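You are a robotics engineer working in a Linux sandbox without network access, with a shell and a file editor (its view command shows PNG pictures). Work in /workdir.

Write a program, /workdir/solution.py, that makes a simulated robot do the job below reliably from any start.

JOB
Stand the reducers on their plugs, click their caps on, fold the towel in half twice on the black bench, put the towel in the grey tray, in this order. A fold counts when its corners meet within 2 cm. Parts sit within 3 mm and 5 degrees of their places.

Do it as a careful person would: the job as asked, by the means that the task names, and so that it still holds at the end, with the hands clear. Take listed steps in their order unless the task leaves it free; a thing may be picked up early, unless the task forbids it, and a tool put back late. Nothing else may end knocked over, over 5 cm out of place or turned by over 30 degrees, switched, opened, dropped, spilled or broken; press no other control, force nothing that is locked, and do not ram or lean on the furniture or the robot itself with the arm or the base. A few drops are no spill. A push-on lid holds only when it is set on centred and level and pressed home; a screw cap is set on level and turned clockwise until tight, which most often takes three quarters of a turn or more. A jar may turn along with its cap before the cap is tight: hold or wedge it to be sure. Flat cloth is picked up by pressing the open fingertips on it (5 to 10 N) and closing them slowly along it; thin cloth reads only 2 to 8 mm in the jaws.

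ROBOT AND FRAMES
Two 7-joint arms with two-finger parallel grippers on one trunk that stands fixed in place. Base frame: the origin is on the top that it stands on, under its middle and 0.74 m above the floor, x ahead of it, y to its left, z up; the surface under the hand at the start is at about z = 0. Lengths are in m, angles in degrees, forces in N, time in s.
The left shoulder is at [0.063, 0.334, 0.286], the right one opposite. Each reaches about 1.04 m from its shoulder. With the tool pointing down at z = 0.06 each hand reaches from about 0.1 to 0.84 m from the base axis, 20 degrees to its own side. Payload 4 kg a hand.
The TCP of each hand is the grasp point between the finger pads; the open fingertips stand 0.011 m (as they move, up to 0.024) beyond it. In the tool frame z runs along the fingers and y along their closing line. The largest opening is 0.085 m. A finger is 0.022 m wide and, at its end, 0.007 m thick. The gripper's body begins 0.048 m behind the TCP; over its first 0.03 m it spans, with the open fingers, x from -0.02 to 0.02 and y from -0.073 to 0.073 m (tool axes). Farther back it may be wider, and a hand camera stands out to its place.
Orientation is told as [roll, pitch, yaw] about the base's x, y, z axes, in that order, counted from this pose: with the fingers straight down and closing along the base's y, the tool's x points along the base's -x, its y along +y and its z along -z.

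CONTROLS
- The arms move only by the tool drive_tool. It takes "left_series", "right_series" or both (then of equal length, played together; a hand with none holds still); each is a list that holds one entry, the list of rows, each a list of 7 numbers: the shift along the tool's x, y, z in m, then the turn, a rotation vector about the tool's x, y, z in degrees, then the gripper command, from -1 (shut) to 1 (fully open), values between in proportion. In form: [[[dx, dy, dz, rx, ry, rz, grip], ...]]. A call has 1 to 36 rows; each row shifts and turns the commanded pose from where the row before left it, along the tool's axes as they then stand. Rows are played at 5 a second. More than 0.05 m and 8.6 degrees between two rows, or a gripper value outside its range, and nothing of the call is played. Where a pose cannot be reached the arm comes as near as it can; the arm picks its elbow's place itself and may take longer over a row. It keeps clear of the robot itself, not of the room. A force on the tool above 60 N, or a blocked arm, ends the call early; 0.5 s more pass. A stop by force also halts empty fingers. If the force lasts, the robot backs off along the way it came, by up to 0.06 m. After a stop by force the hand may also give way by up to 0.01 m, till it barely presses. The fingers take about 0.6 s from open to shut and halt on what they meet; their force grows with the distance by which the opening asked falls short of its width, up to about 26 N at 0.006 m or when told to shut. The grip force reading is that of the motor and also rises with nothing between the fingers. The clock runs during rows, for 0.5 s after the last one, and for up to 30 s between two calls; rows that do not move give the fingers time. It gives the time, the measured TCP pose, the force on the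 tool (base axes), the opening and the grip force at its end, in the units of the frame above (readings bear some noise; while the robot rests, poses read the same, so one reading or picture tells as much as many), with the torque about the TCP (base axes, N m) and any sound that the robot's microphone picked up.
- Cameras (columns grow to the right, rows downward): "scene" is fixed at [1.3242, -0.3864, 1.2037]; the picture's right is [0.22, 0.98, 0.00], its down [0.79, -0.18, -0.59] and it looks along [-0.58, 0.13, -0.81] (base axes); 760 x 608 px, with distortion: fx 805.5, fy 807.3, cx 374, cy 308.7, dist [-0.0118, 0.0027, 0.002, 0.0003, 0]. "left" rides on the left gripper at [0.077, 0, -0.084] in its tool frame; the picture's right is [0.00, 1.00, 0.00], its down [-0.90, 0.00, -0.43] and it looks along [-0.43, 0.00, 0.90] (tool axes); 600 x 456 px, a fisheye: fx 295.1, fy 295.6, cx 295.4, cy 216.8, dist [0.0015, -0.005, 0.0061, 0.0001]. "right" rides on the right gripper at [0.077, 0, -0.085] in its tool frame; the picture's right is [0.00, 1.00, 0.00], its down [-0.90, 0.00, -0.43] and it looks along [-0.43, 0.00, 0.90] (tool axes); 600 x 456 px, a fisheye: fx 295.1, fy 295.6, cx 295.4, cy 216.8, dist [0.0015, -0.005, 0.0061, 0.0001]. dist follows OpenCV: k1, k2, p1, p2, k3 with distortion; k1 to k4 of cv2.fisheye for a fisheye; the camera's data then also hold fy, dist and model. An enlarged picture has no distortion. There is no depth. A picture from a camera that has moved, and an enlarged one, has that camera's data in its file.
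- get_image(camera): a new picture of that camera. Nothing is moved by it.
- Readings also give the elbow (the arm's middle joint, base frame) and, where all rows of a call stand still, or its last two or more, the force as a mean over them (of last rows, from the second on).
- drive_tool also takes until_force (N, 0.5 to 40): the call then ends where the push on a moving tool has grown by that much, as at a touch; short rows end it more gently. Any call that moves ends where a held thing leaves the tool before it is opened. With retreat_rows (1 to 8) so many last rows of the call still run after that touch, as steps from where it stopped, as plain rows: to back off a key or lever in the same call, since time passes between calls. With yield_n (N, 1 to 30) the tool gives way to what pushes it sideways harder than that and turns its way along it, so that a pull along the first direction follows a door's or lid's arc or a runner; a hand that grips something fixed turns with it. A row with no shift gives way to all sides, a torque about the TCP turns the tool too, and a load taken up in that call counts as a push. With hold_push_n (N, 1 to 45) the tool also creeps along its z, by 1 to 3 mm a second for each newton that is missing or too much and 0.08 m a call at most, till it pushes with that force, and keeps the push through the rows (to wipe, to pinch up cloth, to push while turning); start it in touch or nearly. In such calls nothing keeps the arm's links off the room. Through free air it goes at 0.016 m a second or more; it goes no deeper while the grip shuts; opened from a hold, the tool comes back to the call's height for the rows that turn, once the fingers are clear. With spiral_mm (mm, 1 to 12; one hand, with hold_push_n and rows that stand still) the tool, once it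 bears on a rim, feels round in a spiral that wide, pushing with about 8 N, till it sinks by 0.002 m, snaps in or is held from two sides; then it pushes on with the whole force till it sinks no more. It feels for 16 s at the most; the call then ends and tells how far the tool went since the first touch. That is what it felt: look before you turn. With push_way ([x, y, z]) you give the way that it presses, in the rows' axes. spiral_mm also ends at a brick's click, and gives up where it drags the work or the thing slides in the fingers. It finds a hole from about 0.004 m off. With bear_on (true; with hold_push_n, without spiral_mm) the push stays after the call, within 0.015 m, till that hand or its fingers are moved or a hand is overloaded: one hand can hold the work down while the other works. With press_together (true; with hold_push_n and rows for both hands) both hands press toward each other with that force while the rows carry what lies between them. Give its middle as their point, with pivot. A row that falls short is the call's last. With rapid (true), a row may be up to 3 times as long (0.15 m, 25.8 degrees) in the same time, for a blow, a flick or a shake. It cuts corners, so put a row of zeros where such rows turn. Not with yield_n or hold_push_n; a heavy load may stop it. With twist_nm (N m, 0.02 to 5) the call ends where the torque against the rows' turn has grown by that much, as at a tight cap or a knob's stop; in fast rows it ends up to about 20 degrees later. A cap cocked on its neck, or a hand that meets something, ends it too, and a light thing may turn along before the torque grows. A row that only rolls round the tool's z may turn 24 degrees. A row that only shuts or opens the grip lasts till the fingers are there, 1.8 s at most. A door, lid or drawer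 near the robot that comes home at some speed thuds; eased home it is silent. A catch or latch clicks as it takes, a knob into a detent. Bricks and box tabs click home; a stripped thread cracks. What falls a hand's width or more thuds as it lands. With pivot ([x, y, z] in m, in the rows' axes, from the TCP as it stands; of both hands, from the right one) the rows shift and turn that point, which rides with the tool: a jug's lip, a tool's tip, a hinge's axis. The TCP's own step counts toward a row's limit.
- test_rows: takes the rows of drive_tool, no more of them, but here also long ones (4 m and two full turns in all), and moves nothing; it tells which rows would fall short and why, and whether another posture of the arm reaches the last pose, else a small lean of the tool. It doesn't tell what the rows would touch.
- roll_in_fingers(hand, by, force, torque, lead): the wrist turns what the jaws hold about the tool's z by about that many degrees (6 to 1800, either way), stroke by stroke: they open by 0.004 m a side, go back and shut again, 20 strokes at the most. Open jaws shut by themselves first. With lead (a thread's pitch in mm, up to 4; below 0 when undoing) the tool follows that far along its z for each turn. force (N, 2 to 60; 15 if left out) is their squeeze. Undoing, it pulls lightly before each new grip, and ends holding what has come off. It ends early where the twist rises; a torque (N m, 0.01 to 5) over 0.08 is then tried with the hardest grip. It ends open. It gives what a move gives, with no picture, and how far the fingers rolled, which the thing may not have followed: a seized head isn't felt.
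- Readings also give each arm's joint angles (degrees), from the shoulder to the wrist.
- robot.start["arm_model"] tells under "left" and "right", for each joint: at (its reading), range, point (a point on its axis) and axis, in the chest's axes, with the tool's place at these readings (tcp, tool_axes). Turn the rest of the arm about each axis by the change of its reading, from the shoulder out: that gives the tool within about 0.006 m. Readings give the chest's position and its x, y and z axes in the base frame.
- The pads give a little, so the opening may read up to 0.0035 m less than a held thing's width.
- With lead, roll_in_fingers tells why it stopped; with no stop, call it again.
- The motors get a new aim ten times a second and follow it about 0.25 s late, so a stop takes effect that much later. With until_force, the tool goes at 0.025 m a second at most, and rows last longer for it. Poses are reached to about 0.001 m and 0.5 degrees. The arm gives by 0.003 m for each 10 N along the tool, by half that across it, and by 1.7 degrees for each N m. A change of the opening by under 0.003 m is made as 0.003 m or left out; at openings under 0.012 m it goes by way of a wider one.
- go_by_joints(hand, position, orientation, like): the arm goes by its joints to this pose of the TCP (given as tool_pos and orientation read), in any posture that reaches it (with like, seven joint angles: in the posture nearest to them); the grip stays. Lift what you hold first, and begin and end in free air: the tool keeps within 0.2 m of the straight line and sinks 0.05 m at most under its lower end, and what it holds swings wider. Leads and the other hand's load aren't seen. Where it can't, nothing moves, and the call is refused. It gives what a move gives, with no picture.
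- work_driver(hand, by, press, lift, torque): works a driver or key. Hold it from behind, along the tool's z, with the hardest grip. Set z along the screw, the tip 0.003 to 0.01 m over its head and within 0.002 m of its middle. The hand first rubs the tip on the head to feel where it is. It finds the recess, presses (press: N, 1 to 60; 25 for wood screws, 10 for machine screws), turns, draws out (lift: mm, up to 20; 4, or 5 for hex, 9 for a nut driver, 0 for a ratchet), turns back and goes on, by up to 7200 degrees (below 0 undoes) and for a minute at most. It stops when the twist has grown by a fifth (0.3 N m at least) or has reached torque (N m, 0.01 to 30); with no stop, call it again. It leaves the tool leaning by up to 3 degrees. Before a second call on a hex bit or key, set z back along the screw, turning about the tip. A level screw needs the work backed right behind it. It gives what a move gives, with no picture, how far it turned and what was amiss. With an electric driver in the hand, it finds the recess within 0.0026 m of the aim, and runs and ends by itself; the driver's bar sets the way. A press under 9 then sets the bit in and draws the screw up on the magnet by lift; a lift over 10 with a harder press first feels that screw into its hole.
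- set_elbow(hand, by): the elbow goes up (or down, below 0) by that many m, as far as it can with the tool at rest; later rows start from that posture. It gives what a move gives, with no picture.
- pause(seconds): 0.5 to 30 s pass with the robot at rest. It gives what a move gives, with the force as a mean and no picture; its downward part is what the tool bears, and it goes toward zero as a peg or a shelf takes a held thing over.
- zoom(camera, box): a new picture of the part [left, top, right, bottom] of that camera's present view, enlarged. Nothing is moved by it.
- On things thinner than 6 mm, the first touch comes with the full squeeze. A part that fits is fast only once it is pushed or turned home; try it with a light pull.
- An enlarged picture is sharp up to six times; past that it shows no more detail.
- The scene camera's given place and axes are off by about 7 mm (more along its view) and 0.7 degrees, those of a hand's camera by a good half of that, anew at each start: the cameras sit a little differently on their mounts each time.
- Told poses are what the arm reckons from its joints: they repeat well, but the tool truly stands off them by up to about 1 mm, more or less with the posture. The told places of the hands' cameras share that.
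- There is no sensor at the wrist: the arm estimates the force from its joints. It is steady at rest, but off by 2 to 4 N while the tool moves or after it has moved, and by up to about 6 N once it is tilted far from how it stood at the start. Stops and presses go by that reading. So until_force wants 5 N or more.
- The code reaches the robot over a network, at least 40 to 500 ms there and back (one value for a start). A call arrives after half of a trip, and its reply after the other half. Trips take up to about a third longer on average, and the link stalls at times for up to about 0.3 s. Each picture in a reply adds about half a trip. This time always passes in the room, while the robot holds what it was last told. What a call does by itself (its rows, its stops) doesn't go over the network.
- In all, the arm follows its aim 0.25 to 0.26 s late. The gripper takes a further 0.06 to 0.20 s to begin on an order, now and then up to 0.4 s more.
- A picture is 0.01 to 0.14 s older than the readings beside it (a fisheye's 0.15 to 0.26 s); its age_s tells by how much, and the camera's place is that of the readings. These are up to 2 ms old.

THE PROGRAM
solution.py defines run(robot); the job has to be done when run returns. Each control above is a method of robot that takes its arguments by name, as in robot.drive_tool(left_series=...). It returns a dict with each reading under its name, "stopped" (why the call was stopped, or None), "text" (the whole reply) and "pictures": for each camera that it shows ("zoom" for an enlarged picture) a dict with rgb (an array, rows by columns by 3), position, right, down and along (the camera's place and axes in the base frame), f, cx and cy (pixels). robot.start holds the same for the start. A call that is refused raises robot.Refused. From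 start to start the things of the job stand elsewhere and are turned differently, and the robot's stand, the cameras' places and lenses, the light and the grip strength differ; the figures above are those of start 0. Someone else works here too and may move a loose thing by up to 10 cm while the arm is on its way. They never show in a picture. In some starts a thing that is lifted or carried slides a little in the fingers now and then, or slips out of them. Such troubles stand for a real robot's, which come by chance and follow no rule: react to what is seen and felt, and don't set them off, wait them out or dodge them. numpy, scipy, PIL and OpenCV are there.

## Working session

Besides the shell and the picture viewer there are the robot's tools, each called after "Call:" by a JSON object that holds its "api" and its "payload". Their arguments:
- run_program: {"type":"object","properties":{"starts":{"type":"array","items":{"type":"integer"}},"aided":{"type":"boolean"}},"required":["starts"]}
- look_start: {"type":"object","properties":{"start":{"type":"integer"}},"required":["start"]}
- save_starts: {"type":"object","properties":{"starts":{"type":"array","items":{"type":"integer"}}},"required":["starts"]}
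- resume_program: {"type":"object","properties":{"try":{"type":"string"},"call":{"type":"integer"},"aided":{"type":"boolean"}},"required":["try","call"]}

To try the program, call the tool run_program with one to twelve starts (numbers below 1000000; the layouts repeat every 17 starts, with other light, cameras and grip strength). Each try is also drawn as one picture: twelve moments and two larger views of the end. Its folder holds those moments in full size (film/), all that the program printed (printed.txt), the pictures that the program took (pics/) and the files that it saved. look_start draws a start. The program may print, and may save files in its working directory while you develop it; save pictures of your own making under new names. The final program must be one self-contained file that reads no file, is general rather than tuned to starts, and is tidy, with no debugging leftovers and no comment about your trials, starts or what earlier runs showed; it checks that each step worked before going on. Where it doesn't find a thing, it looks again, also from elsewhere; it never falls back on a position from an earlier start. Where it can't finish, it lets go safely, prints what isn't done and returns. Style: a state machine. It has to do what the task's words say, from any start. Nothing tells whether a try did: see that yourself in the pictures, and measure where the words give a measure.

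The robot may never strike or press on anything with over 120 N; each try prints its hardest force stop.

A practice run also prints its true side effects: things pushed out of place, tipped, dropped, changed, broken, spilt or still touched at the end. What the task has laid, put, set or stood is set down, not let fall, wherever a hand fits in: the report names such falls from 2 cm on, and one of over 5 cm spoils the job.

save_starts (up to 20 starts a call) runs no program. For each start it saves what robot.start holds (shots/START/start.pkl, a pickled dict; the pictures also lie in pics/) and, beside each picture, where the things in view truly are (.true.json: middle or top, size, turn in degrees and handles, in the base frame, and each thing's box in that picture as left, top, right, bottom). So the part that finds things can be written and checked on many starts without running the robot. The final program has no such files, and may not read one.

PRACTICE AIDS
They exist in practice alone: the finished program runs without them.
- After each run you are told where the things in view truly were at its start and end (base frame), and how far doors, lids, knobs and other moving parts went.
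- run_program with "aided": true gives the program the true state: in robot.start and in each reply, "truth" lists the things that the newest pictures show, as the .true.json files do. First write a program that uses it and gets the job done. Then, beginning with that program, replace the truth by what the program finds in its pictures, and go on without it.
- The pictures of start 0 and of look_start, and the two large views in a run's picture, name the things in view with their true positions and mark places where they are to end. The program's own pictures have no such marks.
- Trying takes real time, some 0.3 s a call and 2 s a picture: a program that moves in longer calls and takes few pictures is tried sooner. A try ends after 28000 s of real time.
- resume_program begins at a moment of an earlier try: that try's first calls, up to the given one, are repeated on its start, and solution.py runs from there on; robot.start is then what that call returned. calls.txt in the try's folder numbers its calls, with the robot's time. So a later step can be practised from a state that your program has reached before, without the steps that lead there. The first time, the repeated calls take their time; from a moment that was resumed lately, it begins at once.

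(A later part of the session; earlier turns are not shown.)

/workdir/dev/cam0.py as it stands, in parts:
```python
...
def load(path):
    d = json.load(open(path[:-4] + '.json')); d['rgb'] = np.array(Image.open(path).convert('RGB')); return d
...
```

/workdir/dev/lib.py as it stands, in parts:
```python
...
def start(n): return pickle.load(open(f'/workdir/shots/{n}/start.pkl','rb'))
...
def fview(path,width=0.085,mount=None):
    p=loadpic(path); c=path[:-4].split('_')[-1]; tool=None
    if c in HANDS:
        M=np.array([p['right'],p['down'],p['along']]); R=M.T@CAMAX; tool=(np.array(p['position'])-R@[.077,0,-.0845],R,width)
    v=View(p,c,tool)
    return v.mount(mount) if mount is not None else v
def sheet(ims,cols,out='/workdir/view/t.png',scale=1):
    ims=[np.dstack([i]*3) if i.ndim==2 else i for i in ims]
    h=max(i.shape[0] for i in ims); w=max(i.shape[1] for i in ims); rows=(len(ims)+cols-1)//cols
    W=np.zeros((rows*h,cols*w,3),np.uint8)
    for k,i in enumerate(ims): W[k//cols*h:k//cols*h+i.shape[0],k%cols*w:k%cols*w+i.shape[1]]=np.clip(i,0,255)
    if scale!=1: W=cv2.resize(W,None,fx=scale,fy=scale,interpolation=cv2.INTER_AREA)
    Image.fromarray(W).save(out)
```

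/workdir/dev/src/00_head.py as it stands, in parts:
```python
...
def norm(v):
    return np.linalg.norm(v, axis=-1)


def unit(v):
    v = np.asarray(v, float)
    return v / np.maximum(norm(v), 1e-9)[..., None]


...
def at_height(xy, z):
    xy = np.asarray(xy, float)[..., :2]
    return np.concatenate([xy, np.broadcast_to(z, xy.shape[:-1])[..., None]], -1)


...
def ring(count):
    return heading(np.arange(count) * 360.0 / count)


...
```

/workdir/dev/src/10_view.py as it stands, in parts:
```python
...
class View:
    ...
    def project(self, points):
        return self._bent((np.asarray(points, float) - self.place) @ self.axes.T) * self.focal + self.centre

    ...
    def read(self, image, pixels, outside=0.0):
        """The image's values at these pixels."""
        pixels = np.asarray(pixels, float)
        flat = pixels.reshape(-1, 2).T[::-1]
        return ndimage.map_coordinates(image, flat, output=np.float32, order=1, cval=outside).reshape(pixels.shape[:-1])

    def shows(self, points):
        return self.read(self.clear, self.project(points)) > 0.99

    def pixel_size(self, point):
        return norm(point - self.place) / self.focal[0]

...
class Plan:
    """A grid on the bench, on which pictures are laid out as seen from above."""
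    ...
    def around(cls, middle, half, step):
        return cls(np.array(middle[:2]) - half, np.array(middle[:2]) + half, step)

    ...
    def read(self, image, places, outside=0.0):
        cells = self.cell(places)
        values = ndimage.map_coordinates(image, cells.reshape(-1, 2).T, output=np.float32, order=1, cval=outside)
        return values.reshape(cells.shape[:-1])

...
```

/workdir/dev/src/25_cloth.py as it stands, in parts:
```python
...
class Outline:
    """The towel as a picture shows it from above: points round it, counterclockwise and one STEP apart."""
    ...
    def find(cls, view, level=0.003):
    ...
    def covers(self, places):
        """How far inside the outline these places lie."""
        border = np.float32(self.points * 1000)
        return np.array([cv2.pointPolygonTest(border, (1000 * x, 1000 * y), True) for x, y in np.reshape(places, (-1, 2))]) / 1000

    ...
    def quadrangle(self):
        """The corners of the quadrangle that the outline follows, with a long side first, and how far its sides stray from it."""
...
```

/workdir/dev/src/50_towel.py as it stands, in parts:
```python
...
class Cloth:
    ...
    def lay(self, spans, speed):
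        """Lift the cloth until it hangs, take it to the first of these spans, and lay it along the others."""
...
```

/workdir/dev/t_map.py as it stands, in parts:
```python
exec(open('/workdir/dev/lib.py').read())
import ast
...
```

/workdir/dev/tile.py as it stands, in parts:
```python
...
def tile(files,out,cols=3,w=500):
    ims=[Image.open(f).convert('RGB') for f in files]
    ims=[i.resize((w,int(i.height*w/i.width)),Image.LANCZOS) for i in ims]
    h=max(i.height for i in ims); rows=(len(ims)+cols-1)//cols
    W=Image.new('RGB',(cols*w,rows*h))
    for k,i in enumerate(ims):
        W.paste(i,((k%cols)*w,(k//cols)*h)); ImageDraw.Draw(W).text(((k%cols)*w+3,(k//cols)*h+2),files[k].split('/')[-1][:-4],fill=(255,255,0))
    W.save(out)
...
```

```bash
cd /workdir; ls runs/082_start112 | head -20; tail -5 runs/082_start112/calls.txt | cut -c1-400; tail -3 runs/082_start103/calls.txt | cut -c1-600; tail -3 runs/082_start110/calls.txt | cut -c1-600; python3 -c "
import pickle
s=pickle.load(open('shots/0/start.pkl','rb'))
print(s['arm_model']['left']['range'], s['arm_model']['right']['range']); print(s['arm_model']['left']['axis']); print(s['arm_model']['left']['point']);print(s['arm_model']['left']['at'])"; python3 dev/summ.py 082 | cut -c1-230 | tail -n +121 | grep -v -E "^\s+(File|~|self|steps|pose|room)|ValueError"
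```

```text
calls.txt
dbg.txt
film
film.png
outline_01.png
outline_02.png
outline_03.png
outline_04.png
outline_05.png
outline_06.png
outline_07.png
outline_08.png
outline_09.png
outline_10.png
outline_11.png
outline_12.png
outline_13.png
outline_14.png
outline_15.png
outline_16.png
617 924.7 s test_rows
618 924.8 s test_rows
619 927.9 s drive_tool
620 929.3 s drive_tool
621 931.0 s drive_tool
428 608.5 s drive_tool
429 611.3 s drive_tool
430 612.2 s set_elbow
654 1156.4 s drive_tool
655 1159.1 s drive_tool
656 1160.1 s set_elbow
[[-175.0, 175.0], [-126.0, 126.0], [-175.0, 175.0], [2.0, 145.0], [-175.0, 175.0], [-117.0, 117.0], [-175.0, 175.0]] [[-175.0, 175.0], [-126.0, 126.0], [-175.0, 175.0], [2.0, 145.0], [-175.0, 175.0], [-117.0, 117.0], [-175.0, 175.0]]
[[0.0, 0.0, -1.0], [0.5657, 0.8246, 0.0], [0.539, -0.3698, 0.7568], [0.5725, 0.8199, -0.0071], [0.8189, -0.5713, 0.0553], [0.5722, 0.8201, 0.0003], [0.0004, 0.0, -1.0]]
[[0.06, 0.33, -0.1283], [0.063, 0.3344, 0.0], [0.18, 0.2619, 0.1592], [0.2898, 0.1789, 0.3185], [0.4568, 0.0546, 0.3301], [0.5435, -0.0061, 0.3359], [0.5434, -0.0062, 0.1685]]
[34.45, 40.82, -0.62, 46.01, 0.42, 93.15, 145.08]
 1017 z9,3,1,19 s284,354,275,375 #16 a0.99 [0: -8,4,1,2 sk3 st10 bl 6,8,21,9] >smooth
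 1061 z5,2,1,14 s291,351,269,392 #17 a1.01 [0: 4,1,-2,4 sk4 st8 bl 5,6,19,9] >edge p2.1/2.1
 1102 z24,2,1,19 s281,354,275,367 #18 a1.00 [0: -3,5,-1,0 sk-2 st8 bl 8,8,19,10] >smooth
 1146 z4,1,1,14 s291,354,268,389 #19 a1.00 [0: 3,1,-2,3 sk4 st5 bl 6,6,18,9] >fold
File "solution.py", line 1078, in travel
##### 082_start111
  376 z6,1,30,1 s90,85,156,199 #1 a0.28 >edge >take_heap p3.2 >diagonal #2 a0.47 p2.4 >neighbour #3 a0.96 >diagonal #4 a0.69 hid p0.0 p1.5 >neighbour #5 a0.59 p1.5
  528 z3,11,19,1 s216,372,220,374 #6 a0.91 [0: -0,-19,-1,-30 sk4 st10 bl 12,15,5,9] >edge p1.5/2.4
  572 z2,10,23,1 s215,362,238,384 #7 a0.92 [0: 2,-18,-0,-27 sk-3 st7 bl 12,10,8,13] >edge p2.0/2.4
  614 z8,6,29,2 s285,338,250,319 #8 a0.93 >edge p2.4/1.5
  660 z8,6,12,30 s291,374,278,385 #9 a1.01 [0: -0,2,6,3 sk-4 st9 bl 8,2,12,5] >smooth
  706 z8,4,12,15 s288,381,284,385 #10 a1.02 [0: 2,3,4,4 sk-4 st4 bl 9,4,9,4] >fold p2.4/2.4
  758 z1,5,15,8 s294,11,285,11 #11 a0.51 [1: 1,-2,3,5 sk1 st2 bl 3,5,1,-1] >fold p3.2 p5.2
  817 z2,7,18,1 s5,11,27,19 MAX 27 22 #12 a0.26 [2: 2,-0,-2,4 sk4 st2 bl 4,2,3,1] >stow p5.2
  855 z8,12,24,7 s5,12,19,8 MAX 19 10 #13 a0.26 [2: -4,-5,7,-2 sk-7 st3 bl -1,1,0,4] >finish
##### 082_start112
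  368 z1,1,19,1 s90,51,156,193 #1 a0.25 >edge >take_heap p2.4 >diagonal #2 a0.44 p2.1 >neighbour #3 a0.46 p1.8
  452 z1,1,11,1 s173,309,292,351 #4 a0.79 >edge p1.8/2.1
  493 z1,7,9,1 s282,385,277,388 #5 a1.01 [0: 7,2,-2,2 sk13 st2 bl 17,3,11,4] >smooth
  534 z1,9,3,1 s292,389,286,393 #6 a1.02 [0: 6,1,-1,4 sk12 st2 bl 9,3,2,3] >fold p2.4/2.4
  583 z9,11,1,7 s293,11,291,6 #7 a0.51 [1: 6,-2,1,6 sk-0 st2 bl 0,2,1,7] >fold p3.2 p2.4 p2.4 p3.5
  675 z8,1,3,11 s16,6,12,22 MAX 22 22 #8 a0.26 [2: 7,2,-4,4 sk-12 st3 bl 8,15,3,4] >stow p2.8
  717 z9,5,7,18 s28,2,14,33 MAX 33 31 #9 a0.26 [2: 12,10,3,-8 sk-22 st5 bl 2,20,4,11] >edge >take_heap p3.2 >diagonal #10 a0.30 p2.8 >neighbour #11 a0.37 >diagonal #12 a0.40 hid p1.8 >neighbour #13 a0.63 hid >diagonal #14 a0.44 p1
  900 z11,1,7,1 s276,304,260,368 #16 a0.93 >edge p9.1/2.1 !!lay_by_edge the arms don't get where the towel is to go None!! >put_down
"solution.py", line 1880, in put_down
##### 082_start113
  364 z1,1,25,1 s83,87,141,202 #1 a0.26 >edge >take_heap p2.9 >diagonal #2 a0.57 hid p2.9 >neighbour #3 a0.58 >diagonal #4 a0.57 hid p2.0 >neighbour #5 a0.60 p2.0
  504 z1,1,1,1 s212,375,213,383 #6 a0.88 >edge p2.0/3.2
  540 z1,1,1,1 s214,366,214,393 #7 a0.85 >edge p2.9/3.2
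  582 z5,3,10,13 s188,374,207,388 #8 a0.76 >edge p2.0/2.3
  618 z15,7,1,10 s288,391,282,369 #9 a1.01 [0: 2,4,4,3 sk-2 st7 bl 8,19,6,5] >smooth
  658 z12,5,1,8 s290,393,292,384 #10 a1.02 [0: 3,2,4,4 sk-2 st2 bl 5,4,6,6] >fold p2.3/2.3
  700 z16,8,1,1 s289,11,295,15 #11 a0.52 [1: 1,4,8,3 sk1 st2 bl 3,-2,7,6] >fold p2.0 p2.3 p2.3 p2.3 p2.3 p2.3 !!fold the fingers don't get both layers of the towel None!! >put_down
  835 z16,8,2,1 s267,14,288,17 #12 a0.47 [1: -2,-2,-24,-2 sk-5 st10 bl 4,9,0,2] >edge p3.2/2.0
  880 z25,1,1,1 s256,229,120,24 #13 a0.47 >edge p2.9/2.3
  927 z21,1,1,1 s285,74,288,46 #14 a0.54 >take_heap p2.0 >diagonal #15 a0.50 hid p2.9 >neighbour #16 a0.39 p2.3
 1039 z19,11,1,1 s222,375,286,280 #17 a0.81 >edge p2.3/2.3
 1090 z1,6,1,1 s290,375,278,386 #18 a1.00 [0: -2,2,0,2 sk-7 st3 bl 11,3,6,12] >smooth
 1132 z1,6,1,3 s294,385,288,391 #19 a1.01 [0: -1,2,1,2 sk-7 st3 bl 6,3,7,5] >fold p2.9/2.3
 1178 z6,1,4,6 s295,3,290,6 #20 a0.51 [1: 4,-1,1,1 sk0 st3 bl 5,2,-1,-2] >fold p2.9 p8.5 p6.8 p7.9 p8.8 p7.2 !!fold the fingers don't get both layers of the towel None!! >put_down
 1308 z5,1,6,6 s290,5,287,5 #21 a0.47 >edge p2.3/2.9
 1352 z5,1,15,4 s274,18,280,7 #22 a0.51 >edge p2.0/2.9
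 1392 z10,1,1,2 s283,18,284,28 #23 a0.51 >take_heap p2.9 >diagonal #24 a0.42 hid p0.0 p2.9 >neighbour #25 a0.58 >put_down
 1464 z2,1,8,45 s233,350,241,189 #26 a0.61 >finish
```

```bash
cd /workdir; python3 dev/tile.py 4 380 runs/082_start110/outline_{04,05,07,13,15,17,18,19}.png; cp view/t.png view/t1.png; ls runs/059_start4/pics | tail -30 | tr '\n' ' '; ls runs/059_start8/pics | tail -12 | tr '\n' ' '; cat dev/tile.py dev/tc.py
```

```text
167_scene.json 167_scene.png 169_right.json 169_right.png 171_right.json 171_right.png 173_right.json 173_right.png 176_right.json 176_right.png 178_right.json 178_right.png 180_right.json 180_right.png 181_scene.json 181_scene.png 183_right.json 183_right.png 185_right.json 185_right.png 187_right.json 187_right.png 190_right.json 190_right.png 192_right.json 192_right.png 194_right.json 194_right.png 195_scene.json 195_scene.png 253_right.json 253_right.png 255_right.json 255_right.png 257_right.json 257_right.png 260_right.json 260_right.png 262_right.json 262_right.png 263_scene.json 263_scene.png import sys
from PIL import Image, ImageDraw
def tile(files,out,cols=3,w=500):
    ims=[Image.open(f).convert('RGB') for f in files]
    ims=[i.resize((w,int(i.height*w/i.width)),Image.LANCZOS) for i in ims]
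    h=max(i.height for i in ims); rows=(len(ims)+cols-1)//cols
    W=Image.new('RGB',(cols*w,rows*h))
    for k,i in enumerate(ims):
        W.paste(i,((k%cols)*w,(k//cols)*h)); ImageDraw.Draw(W).text(((k%cols)*w+3,(k//cols)*h+2),files[k].split('/')[-1][:-4],fill=(255,255,0))
    W.save(out)
if __name__=='__main__':
    tile(sys.argv[3:],'/workdir/view/t.png',int(sys.argv[1]),int(sys.argv[2]))
import sys
from PIL import Image, ImageDraw
cols=int(sys.argv[1]); box=tuple(map(int,sys.argv[2].split(','))); z=float(sys.argv[3]); fs=sys.argv[4:]
w,h=int((box[2]-box[0])*z),int((box[3]-box[1])*z)
W=Image.new('RGB',(cols*w,(len(fs)+cols-1)//cols*h))
for k,f in enumerate(fs):
    W.paste(Image.open(f).convert('RGB').crop(box).resize((w,h),Image.BICUBIC),(k%cols*w,k//cols*h)); ImageDraw.Draw(W).text((k%cols*w+3,k//cols*h+2),f.split('/')[-3][-3:]+' '+f.split('/')[-1][:-4],fill=(255,255,0))
W.save('/workdir/view/t.png')
```

View /workdir/view/t1.png

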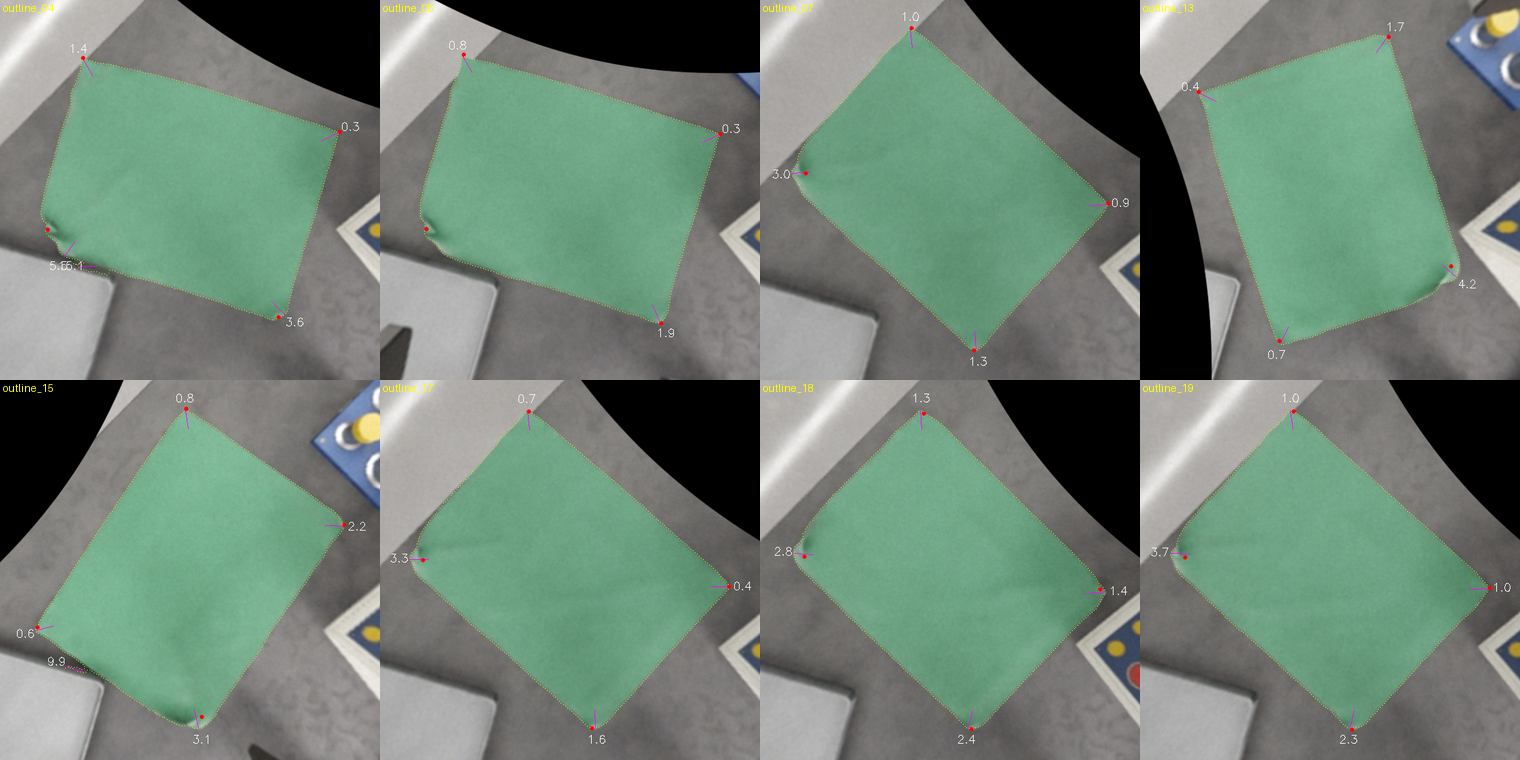

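```bash
cd /workdir; cat > dev/t_knot.py <<'E'
exec(open('/workdir/dev/lib.py').read())
R='/workdir/runs/082_start110/pics/'
fs=sorted(glob.glob(R+'*_right.png'),key=lambda f:int(f.split('/')[-1].split('_')[0]))
ims=[]
for f in fs[-40:]:
    v=fview(f); o=Outline.find(v)
    if o is None or o.area<0.1 or o.hidden.any(): continue
    q=o.quadrangle()[0]; k=(-o.covers(q)).argmax()
    plan=Plan.around(q[k]+0.02*unit(q.mean(0)-q[k]),0.06,0.0004)
    im=np.dstack(plan.lay(v,0.005,*np.moveaxis(v.rgb,-1,0))); ims.append(np.clip((im-40)*1.6,0,255))
sheet(ims[:10],5,'/workdir/view/t1.png')
E
python3 dev/t_knot.py; python3 dev/tile.py 3 500 runs/059_start4/pics/{253,255,257}_right.png $(ls runs/059_start8/pics/*right.png | tail -3)
```

```text
Traceback (most recent call last):
  File "/workdir/dev/tile.py", line 12, in <module>
    tile(sys.argv[3:],'/workdir/view/t.png',int(sys.argv[1]),int(sys.argv[2]))
    ~~~~^^^^^^^^^^^^^^^^^^^^^^^^^^^^^^^^^^^^^^^^^^^^^^^^^^^^^^^^^^^^^^^^^^^^^^
  File "/workdir/dev/tile.py", line 4, in tile
    ims=[Image.open(f).convert('RGB') for f in files]
         ~~~~~~~~~~^^^
FileNotFoundError: [Errno 2] No such file or directory: 'runs/059_start4/pics/253_right.png'
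```

View /workdir/view/t1.png

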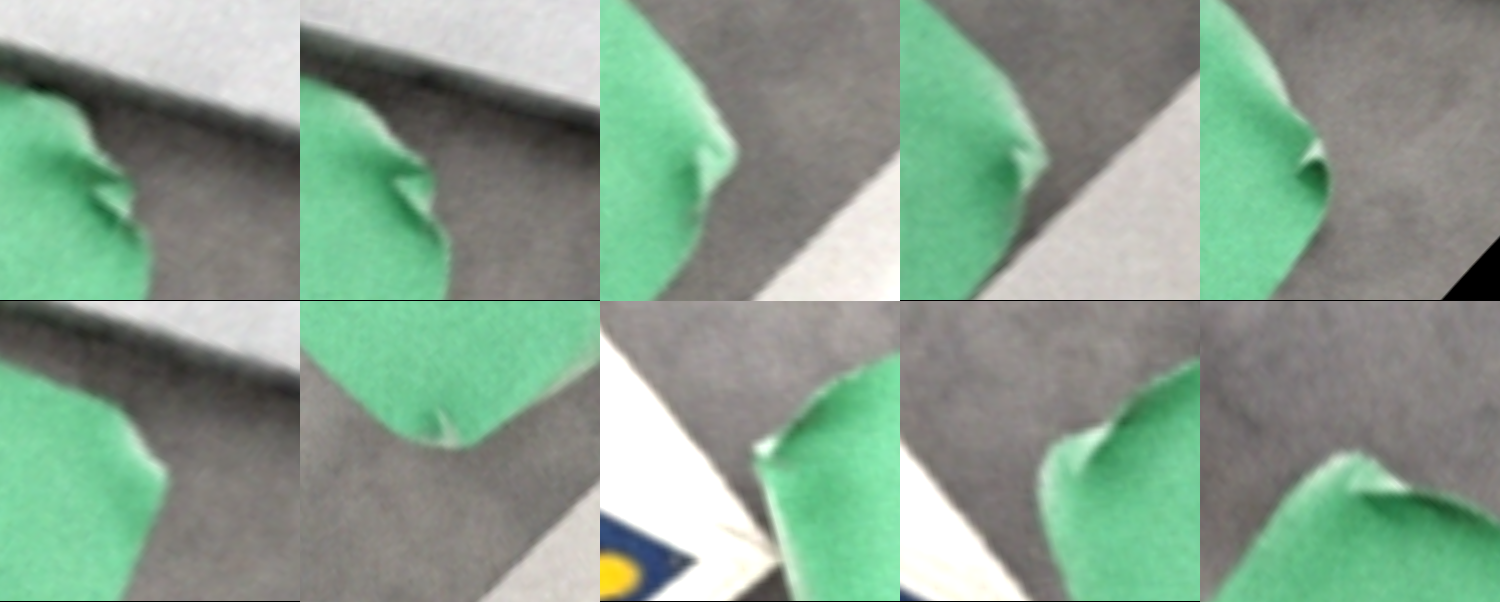

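View /workdir/view/t.png

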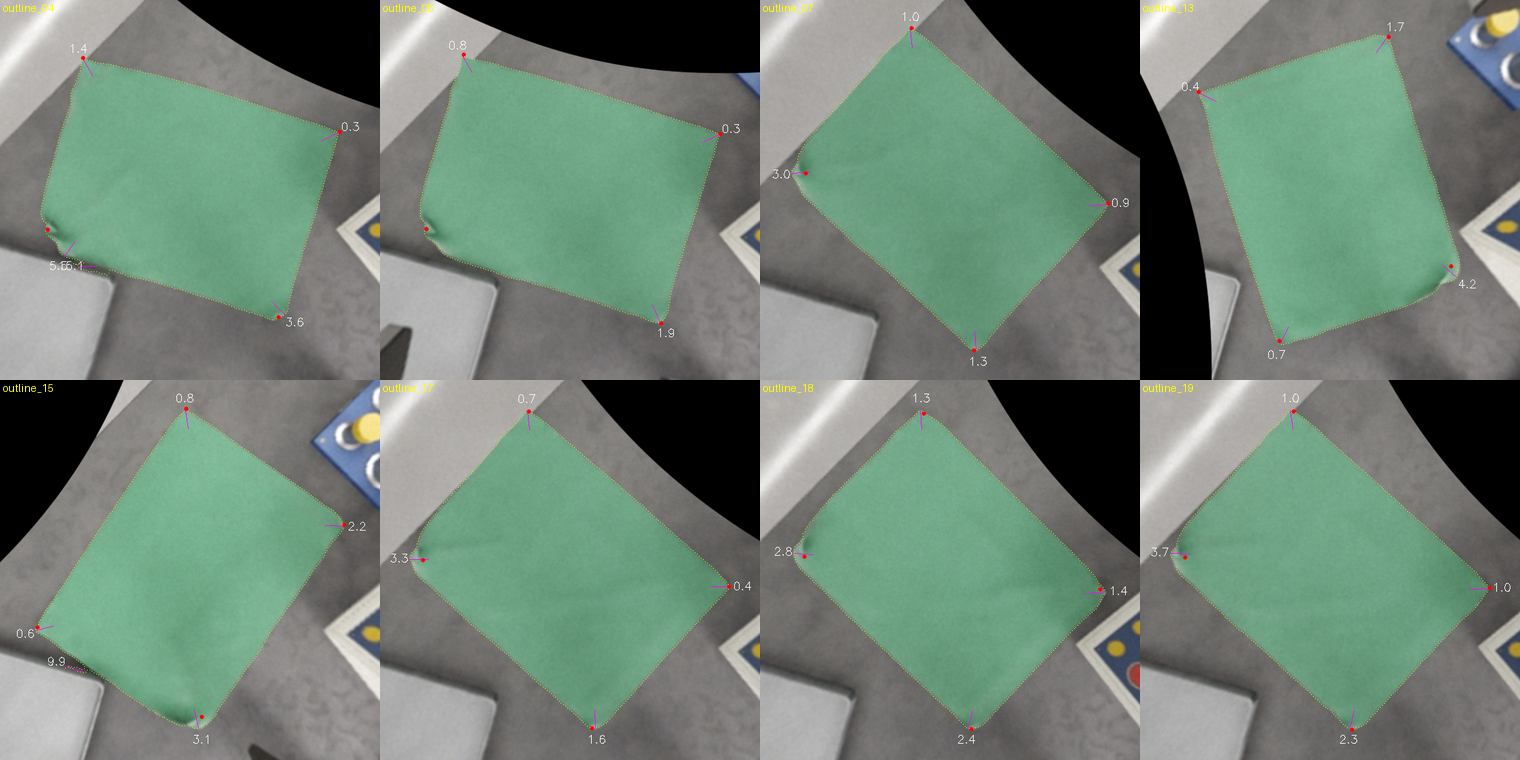

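```bash
cd /workdir; python3 dev/tile.py 3 520 $(ls runs/059_start4/pics/*right.png | tail -4 | head -3) $(ls runs/059_start8/pics/*right.png | tail -4 | head -3); grep -h -B3 -A3 "TROUBLE" runs/059_start4/dbg.txt | cut -c1-200 | head -30
```

```text
look large reducer [0.485 -0.708] [1.4 -0.155] 0.774 [0.484 -0.707 0.052 138.6 0.000 0.000] 0.292
look large reducer [0.485 -0.708] [-0.257 -0.083] 0.838 [0.485 -0.708 0.052 138.6 0.000 0.000] 0.292
== fit 49 (48)
TROUBLE fit the load has left the fingers stopped in row 9 (right hand): the held thing left the tool; the commanded pose is now the measured one  
== regain 52 (50)
  seated? red cap 0 [0.000 0.000] 0.000
  seated? large reducer 0 [1.1 -1.3] 0.056
--
look large reducer [0.354 -0.933] [1.2 -1.1] 0.774 [0.353 -0.932 0.052 123.5 0.000 0.000] 0.771
look large reducer [0.354 -0.933] [0.025 -0.048] 0.829 [0.354 -0.933 0.052 123.5 0.000 0.000] 0.771
== fit 69 (67)
TROUBLE fit the load has left the fingers stopped in row 4 (right hand): the held thing left the tool; the commanded pose is now the measured one  
== regain 71 (69)
  seated? red cap 0 [0.000 0.000] 0.000
  seated? large reducer 0 [3.3 -0.737] 0.075
--
  seated? large reducer 1 [0.235 -0.410] 0.971
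== choose 139 (129)
== fetch 139 (129)
TROUBLE fetch no large reducer is to be seen None             
== choose 166 (157)
== fetch 166 (157)
TROUBLE fetch no large reducer is to be seen None                   
== choose 195 (185)
== fetch 195 (185)
TROUBLE fetch no large reducer is to be seen None                         
== choose 224 (215)
== fetch 224 (215)
TROUBLE fetch no large reducer is to be seen None                               
== choose 252 (243)
```

View /workdir/view/t.png

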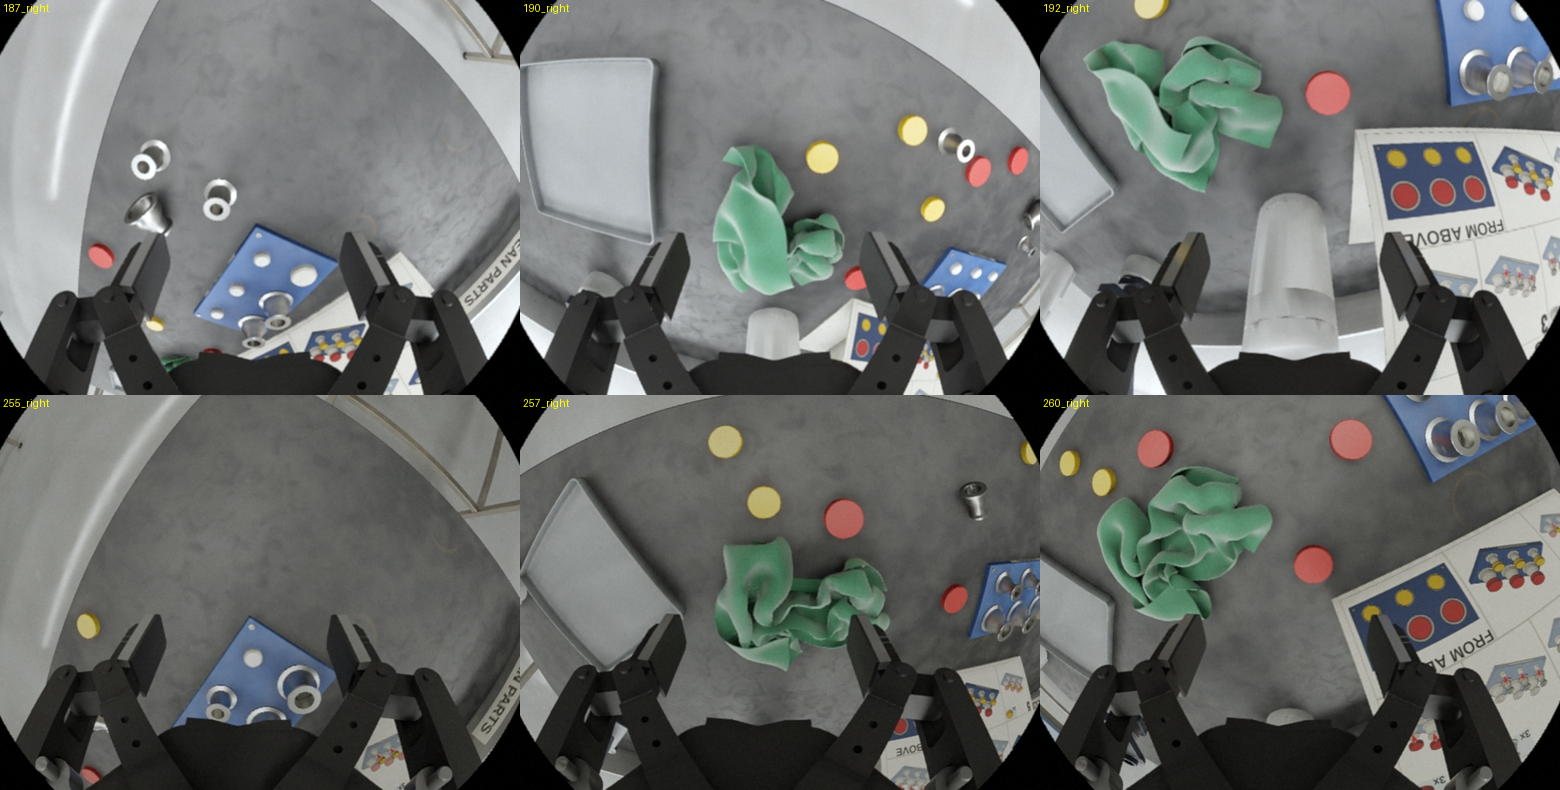

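```bash
cd /workdir; cat > dev/t_ly.py <<'E'
exec(open('/workdir/dev/lib.py').read())
ims=[]
for R,p in (('059_start4',(0.443,-0.738)),('059_start8',(0.647,-0.201))):
    fs=sorted(glob.glob('/workdir/runs/%s/pics/*_right.png'%R)+glob.glob('/workdir/runs/%s/pics/*_scene.png'%R))
    n=0; seen=[]
    for f in fs[::-1]:
        if n>=10 or int(f.split('/')[-1][:3])<(40 if '4' in R[-1] else 60): break
        v=fview(f); P=at_height(np.array(p),0.022)
        if not v.shows(P+at_height(0.03*ring(6),0)).all() or any(norm(v.place-s)<0.02 for s in seen): continue
        if v.fisheye and norm(v.place-P)>0.5: continue
        seen.append(v.place)
        c=v.project(P); r=int(0.06/v.pixel_size(P))
        im=cv2.getRectSubPix(v.rgb,(2*r,2*r),(float(c[0]),float(c[1]))); im=cv2.resize(im,(300,300),interpolation=cv2.INTER_CUBIC)
        cv2.putText(im,f.split('/')[-1][:-4]+' %.2f'%norm(v.place-P),(3,15),0,0.5,(255,255,0),1); ims.append(im); n+=1
sheet(ims,5)
E
python3 dev/t_ly.py
```

```text
(no output)
```

View /workdir/view/t.png

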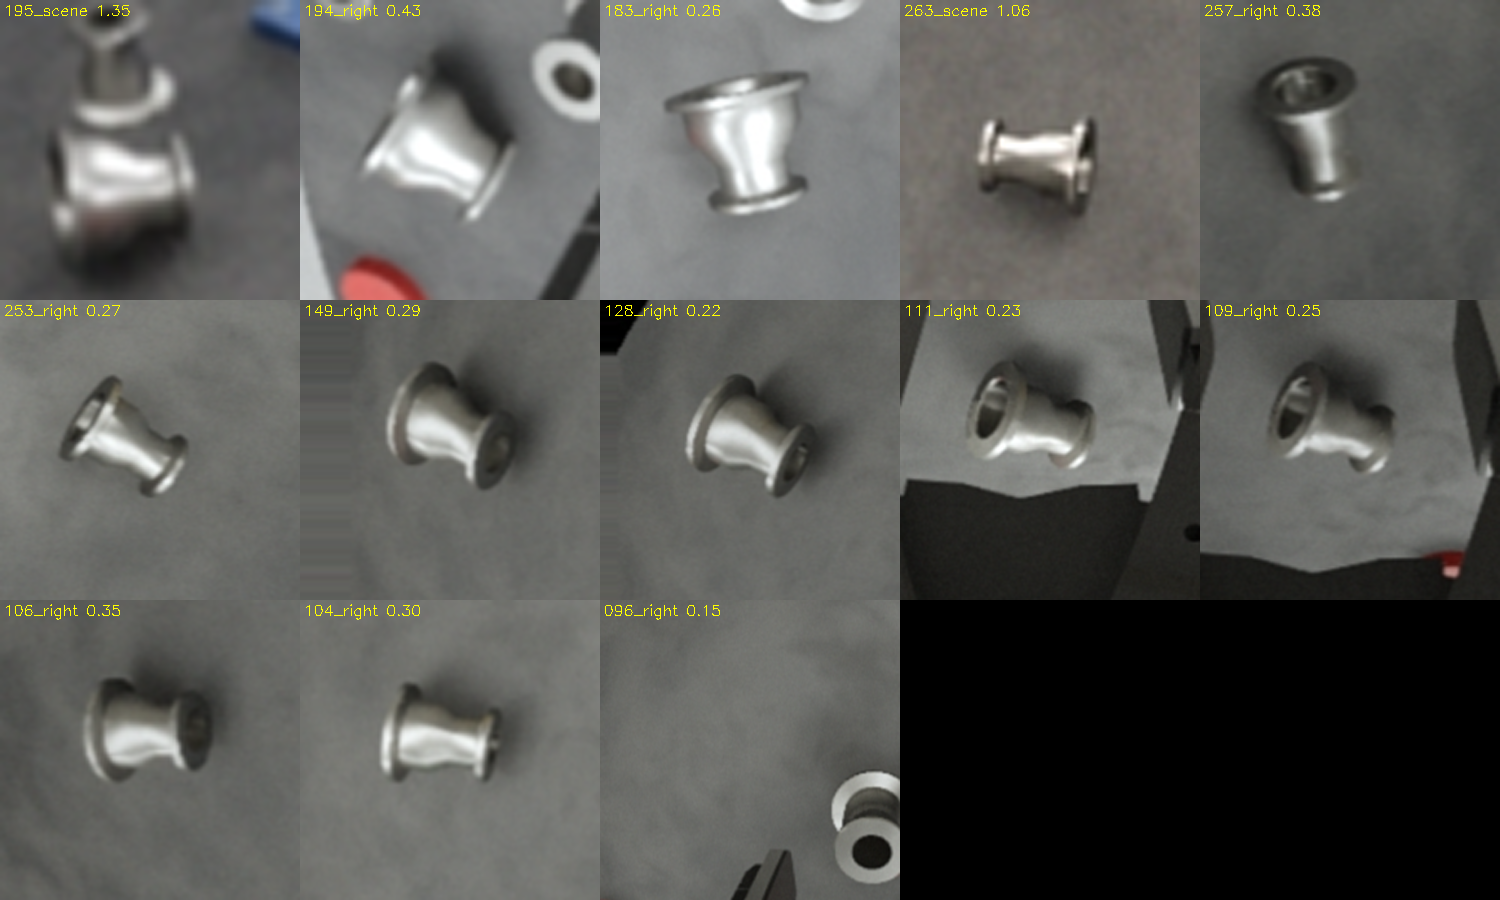

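```bash
cd /workdir; python3 - <<'E'
import sys; sys.path.insert(0,'dev')
from tile import tile
fs=['runs/082_start%s/outline_%02d.png'%c for c in [(105,2),(105,3),(105,5),(106,2),(106,3),(106,11),(106,13),(106,15),(109,7),(111,3),(112,11),(112,13),(113,3),(113,25),(105,7)]]
tile(fs,'view/t.png',5,310)
E
for c in "105 3" "105 5" "106 3" "106 11" "106 13" "106 15" "109 7" "111 3" "112 11" "112 13" "113 3" "113 25"; do set -- $c; echo "-- $c"; grep -A4 "outline $2 " runs/082_start$1/dbg.txt | grep -E "neighbour \[" | cut -c1-120; done
```

```text
-- 105 3
-- 105 5
-- 106 3
-- 106 11
-- 106 13
-- 106 15
-- 109 7
-- 111 3
-- 112 11
-- 112 13
-- 113 3
-- 113 25
```

View /workdir/view/t.png

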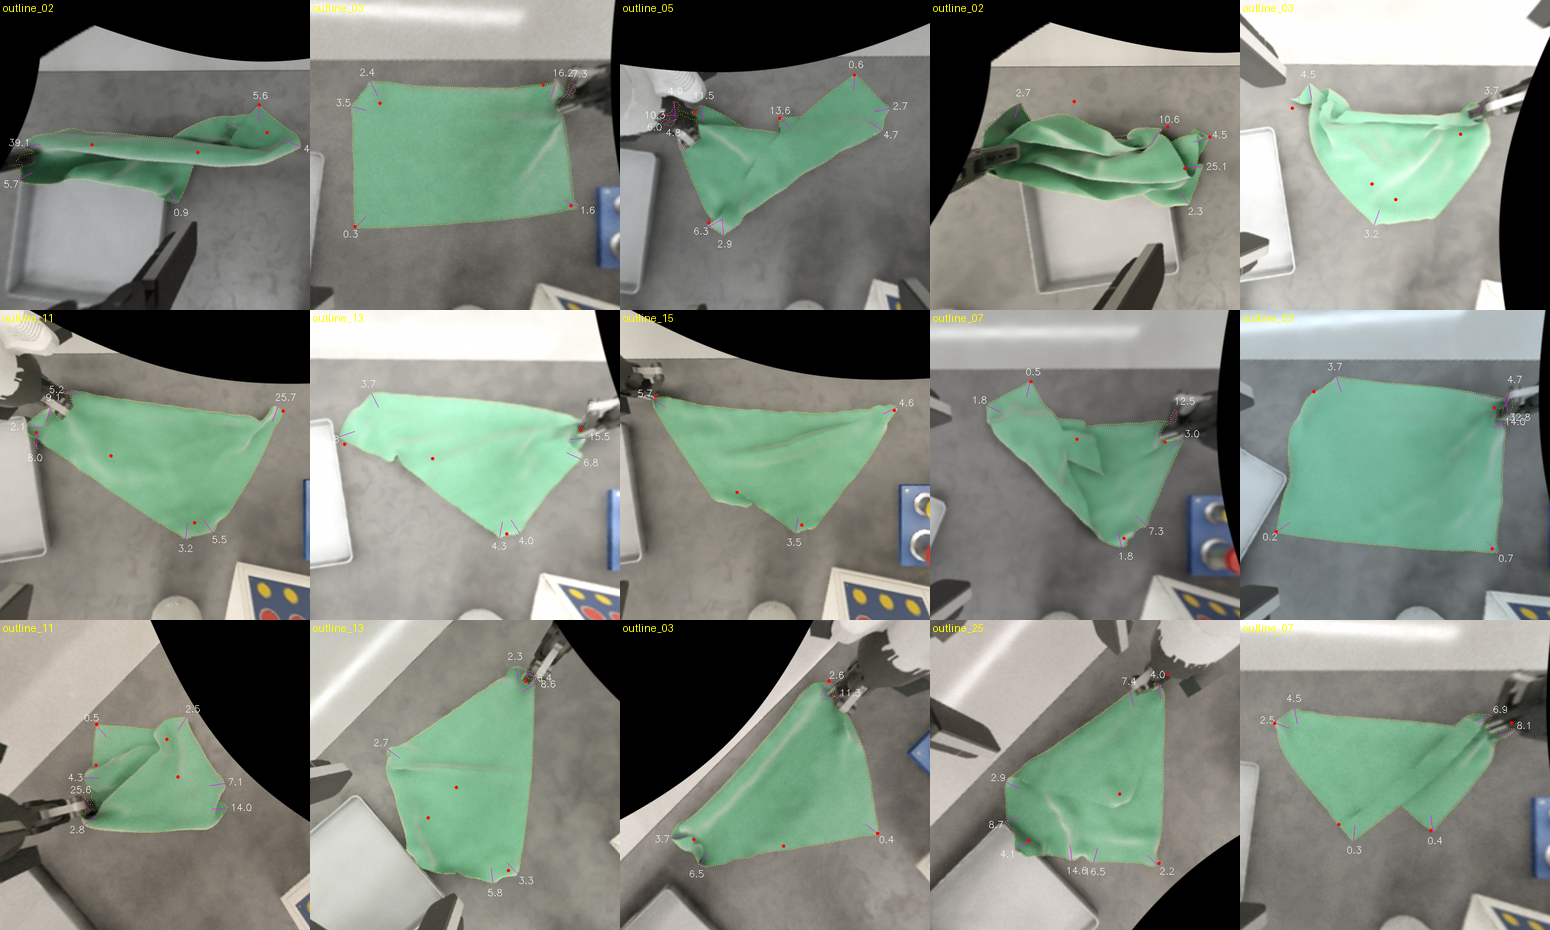

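```bash
cd /workdir; for s in 104 107 109; do echo == $s; grep -h -B9 "slipped out of the fingers" runs/082_start$s/dbg.txt | grep -E "pinched|carried|drawn|via|lay |TROUBLE|tip |\[pinch" | cut -c1-230; done; grep -h -A1 "pinched" runs/082_start109/dbg.txt | sed -n 10,24p | cut -c1-200;  grep -h "carried" runs/082_start109/dbg.txt | cut -c1-150
```

```text
== 104
  pinched [] [0.000]
    [pinch] [[0.483 -0.105 0.001] [0.474 -0.100 0.018] [0.499 -0.110 0.010] [0.499 -0.114 0.001]] sides [0.020 0.028 0.010 0.018] diag [0.019 0.033] open 0.270 top 0.023 MAX 33 29
  pinched [right] [1.6]
    [pinch] [[0.485 -0.104 0.001] [0.473 -0.100 0.019] [0.501 -0.109 0.010] [0.501 -0.114 0.001]] sides [0.022 0.031 0.010 0.019] diag [0.019 0.036] open 0.270 top 0.026 MAX 36 31
  drawn [0.400 -0.146 0.350 179.4 -0.200 0.100] miss [-22.9 9.0 -144.2] 0.000 stopped in row 12 (right hand): the held thing left the tool; the commanded pose is now the measured one
TROUBLE lay_by_diagonal the towel has slipped out of the fingers stopped in row 12 (right hand): the held thing left the tool; the commanded pose is now the measured one                                                             
  pinched [left] [1.2]
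    [pinch] [[0.435 -0.221 0.009] [0.417 -0.271 0.019] [0.478 -0.557 0.028] [0.447 -0.440 0.001]] sides [0.054 0.293 0.124 0.219] diag [0.339 0.173] open 0.370 top 0.092 MAX 339 339
  lay 0.080 [0.447 -0.285 -0.297] 0.373
  via [0.430 -0.388 0.234 87.2 0.373] [0]
  carried [0.137 -0.284 0.280 89.5 0.373] miss [0.183 -0.264 0.267 -0.177 -0.394] [1.2 2.0] None
  carried [0.448 -0.284 0.008 89.7 0.372] miss [0.933 1.1 0.250 0.023 -1.0] [0.000 2.0] stopped in row 23 (left hand): the held thing left the tool; the commanded pose is now the measured one
TROUBLE lay_by_diagonal the towel has slipped out of the fingers stopped in row 23 (left hand): the held thing left the tool; the commanded pose is now the measured one                                                             
== 107
  pinched [] [0.000]
    [pinch] [[0.360 -0.069 0.001] [0.502 -0.142 0.001] [0.442 0.084 0.001] [0.263 0.126 0.072]] sides [0.160 0.234 0.197 0.229] diag [0.174 0.366] open 0.410 top 0.103 MAX 366 359
  pinched [right] [1.7]
    [pinch] [[0.360 -0.070 0.001] [0.505 -0.136 0.001] [0.442 0.084 0.001] [0.263 0.125 0.072]] sides [0.159 0.229 0.197 0.229] diag [0.174 0.363] open 0.410 top 0.103 MAX 363 356
  lay 0.842 [0.511 -0.070 37.2] 0.392
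  via [0.370 0.008 0.235 133.1 0.392] [0]
  carried [0.265 -0.258 0.279 127.1 0.391] miss [0.946 -0.463 -0.600 -0.070 -0.786] [2.7 0.000] None
TROUBLE lay_by_diagonal the towel has slipped out of the fingers None   snap                                
== 109
    [pinch] [[0.420 -0.625 0.074] [0.444 -0.490 0.001] [0.492 -0.280 0.001] [0.344 -0.329 0.001]] sides [0.155 0.215 0.156 0.314] diag [0.360 0.190] open 0.370 top 0.101 MAX 360 352
  pinched [left] [0.800]
    [pinch] [[0.420 -0.626 0.073] [0.446 -0.489 0.001] [0.484 -0.290 0.001] [0.344 -0.330 0.001]] sides [0.157 0.203 0.146 0.314] diag [0.350 0.189] open 0.370 top 0.101 MAX 350 342
  lay 0.101 [0.445 -0.360 -7.2] 0.361
  via [0.456 -0.473 0.234 77.9 0.361] [0]
  carried [0.138 -0.321 0.281 82.7 0.358] miss [0.564 0.382 0.900 -0.107 -2.7] [0.800 2.4] None
  carried [0.412 -0.356 0.026 82.7 0.359] miss [-32.6 4.1 18.1 -0.035 -1.6] [0.000 2.4] stopped in row 20 (left hand): the held thing left the tool; the commanded pose is now the measured one
TROUBLE lay_by_diagonal the towel has slipped out of the fingers stopped in row 20 (left hand): the held thing left the tool; the commanded pose is now the measured one                                                             
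  pinched [left] [3.2 0.000]
    [pinch] [[0.158 -0.425 0.005] [0.164 -0.154 0.014] [0.505 -0.158 0.001] [0.547 -0.372 0.001]] sides [0.271 0.341 0.218 0.393] diag [0.438 0.441] open 0.930 top 0.025 MAX 441 441
--
  pinched [right] [0.800]
    [pinch] [[0.157 -0.425 0.004] [0.164 -0.154 0.014] [0.504 -0.157 0.001] [0.543 -0.375 0.001]] sides [0.271 0.340 0.221 0.389] diag [0.438 0.439] open 0.930 top 0.025 MAX 439 439
--
  pinched [left] [2.9]
    [pinch] [[0.337 -0.162 0.001] [0.167 -0.135 0.001] [0.515 -0.230 0.004] [0.513 -0.247 0.001]] sides [0.172 0.361 0.017 0.195] diag [0.191 0.364] open 0.400 top 0.035 MAX 364 364
--
  pinched [right] [2.4]
    [pinch] [[0.398 -0.244 0.001] [0.325 -0.197 0.008] [0.486 -0.001 0.051] [0.454 -0.111 0.009]] sides [0.087 0.257 0.122 0.145] diag [0.263 0.155] open 0.280 top 0.111 MAX 263 258
--
  pinched [] [0.000]
    [pinch] [[0.420 -0.625 0.074] [0.444 -0.490 0.001] [0.492 -0.280 0.001] [0.344 -0.329 0.001]] sides [0.155 0.215 0.156 0.314] diag [0.360 0.190] open 0.370 top 0.101 MAX 360 352
--
  carried [0.137 -0.319 0.280 82.7 0.356] miss [-0.729 1.5 -0.150 -0.040 0.852] [2.4 1.9] None
  carried [0.445 -0.360 0.009 83.1 0.355] miss [0.510 -0.125 0.700 0.361 -0.691] [2.4 1.9] None
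  carried [0.326 -0.477 0.296 0.499 0.345] miss [0.471 -0.816 -0.490 0.219 1.6] [2.4 1.9] None
  carried [0.324 -0.151 0.008 0.245 0.342] miss [0.324 -0.150 -0.283 -0.034 -0.689] [2.4 1.9] None
  carried [0.582 -0.325 0.396 83.1 0.246] miss [0.392 -0.618 0.163 0.280 2.1] [3.2 0.800] None
  carried [0.160 -0.270 0.006 82.2 0.242] miss [0.688 1.3 -1.8 -0.593 -2.0] [3.2 0.800] None
  carried [0.138 -0.320 0.280 82.8 0.302] miss [0.332 0.869 0.337 0.066 -1.6] [2.9 2.4] None
  carried [0.445 -0.361 0.010 82.7 0.305] miss [0.492 -0.807 1.7 -0.072 1.4] [2.9 2.4] None
  carried [0.138 -0.321 0.281 82.7 0.358] miss [0.564 0.382 0.900 -0.107 -2.7] [0.800 2.4] None
  carried [0.412 -0.356 0.026 82.7 0.359] miss [-32.6 4.1 18.1 -0.035 -1.6] [0.000 2.4] stopped in row 20 (left hand): the held thing left the tool; t
```

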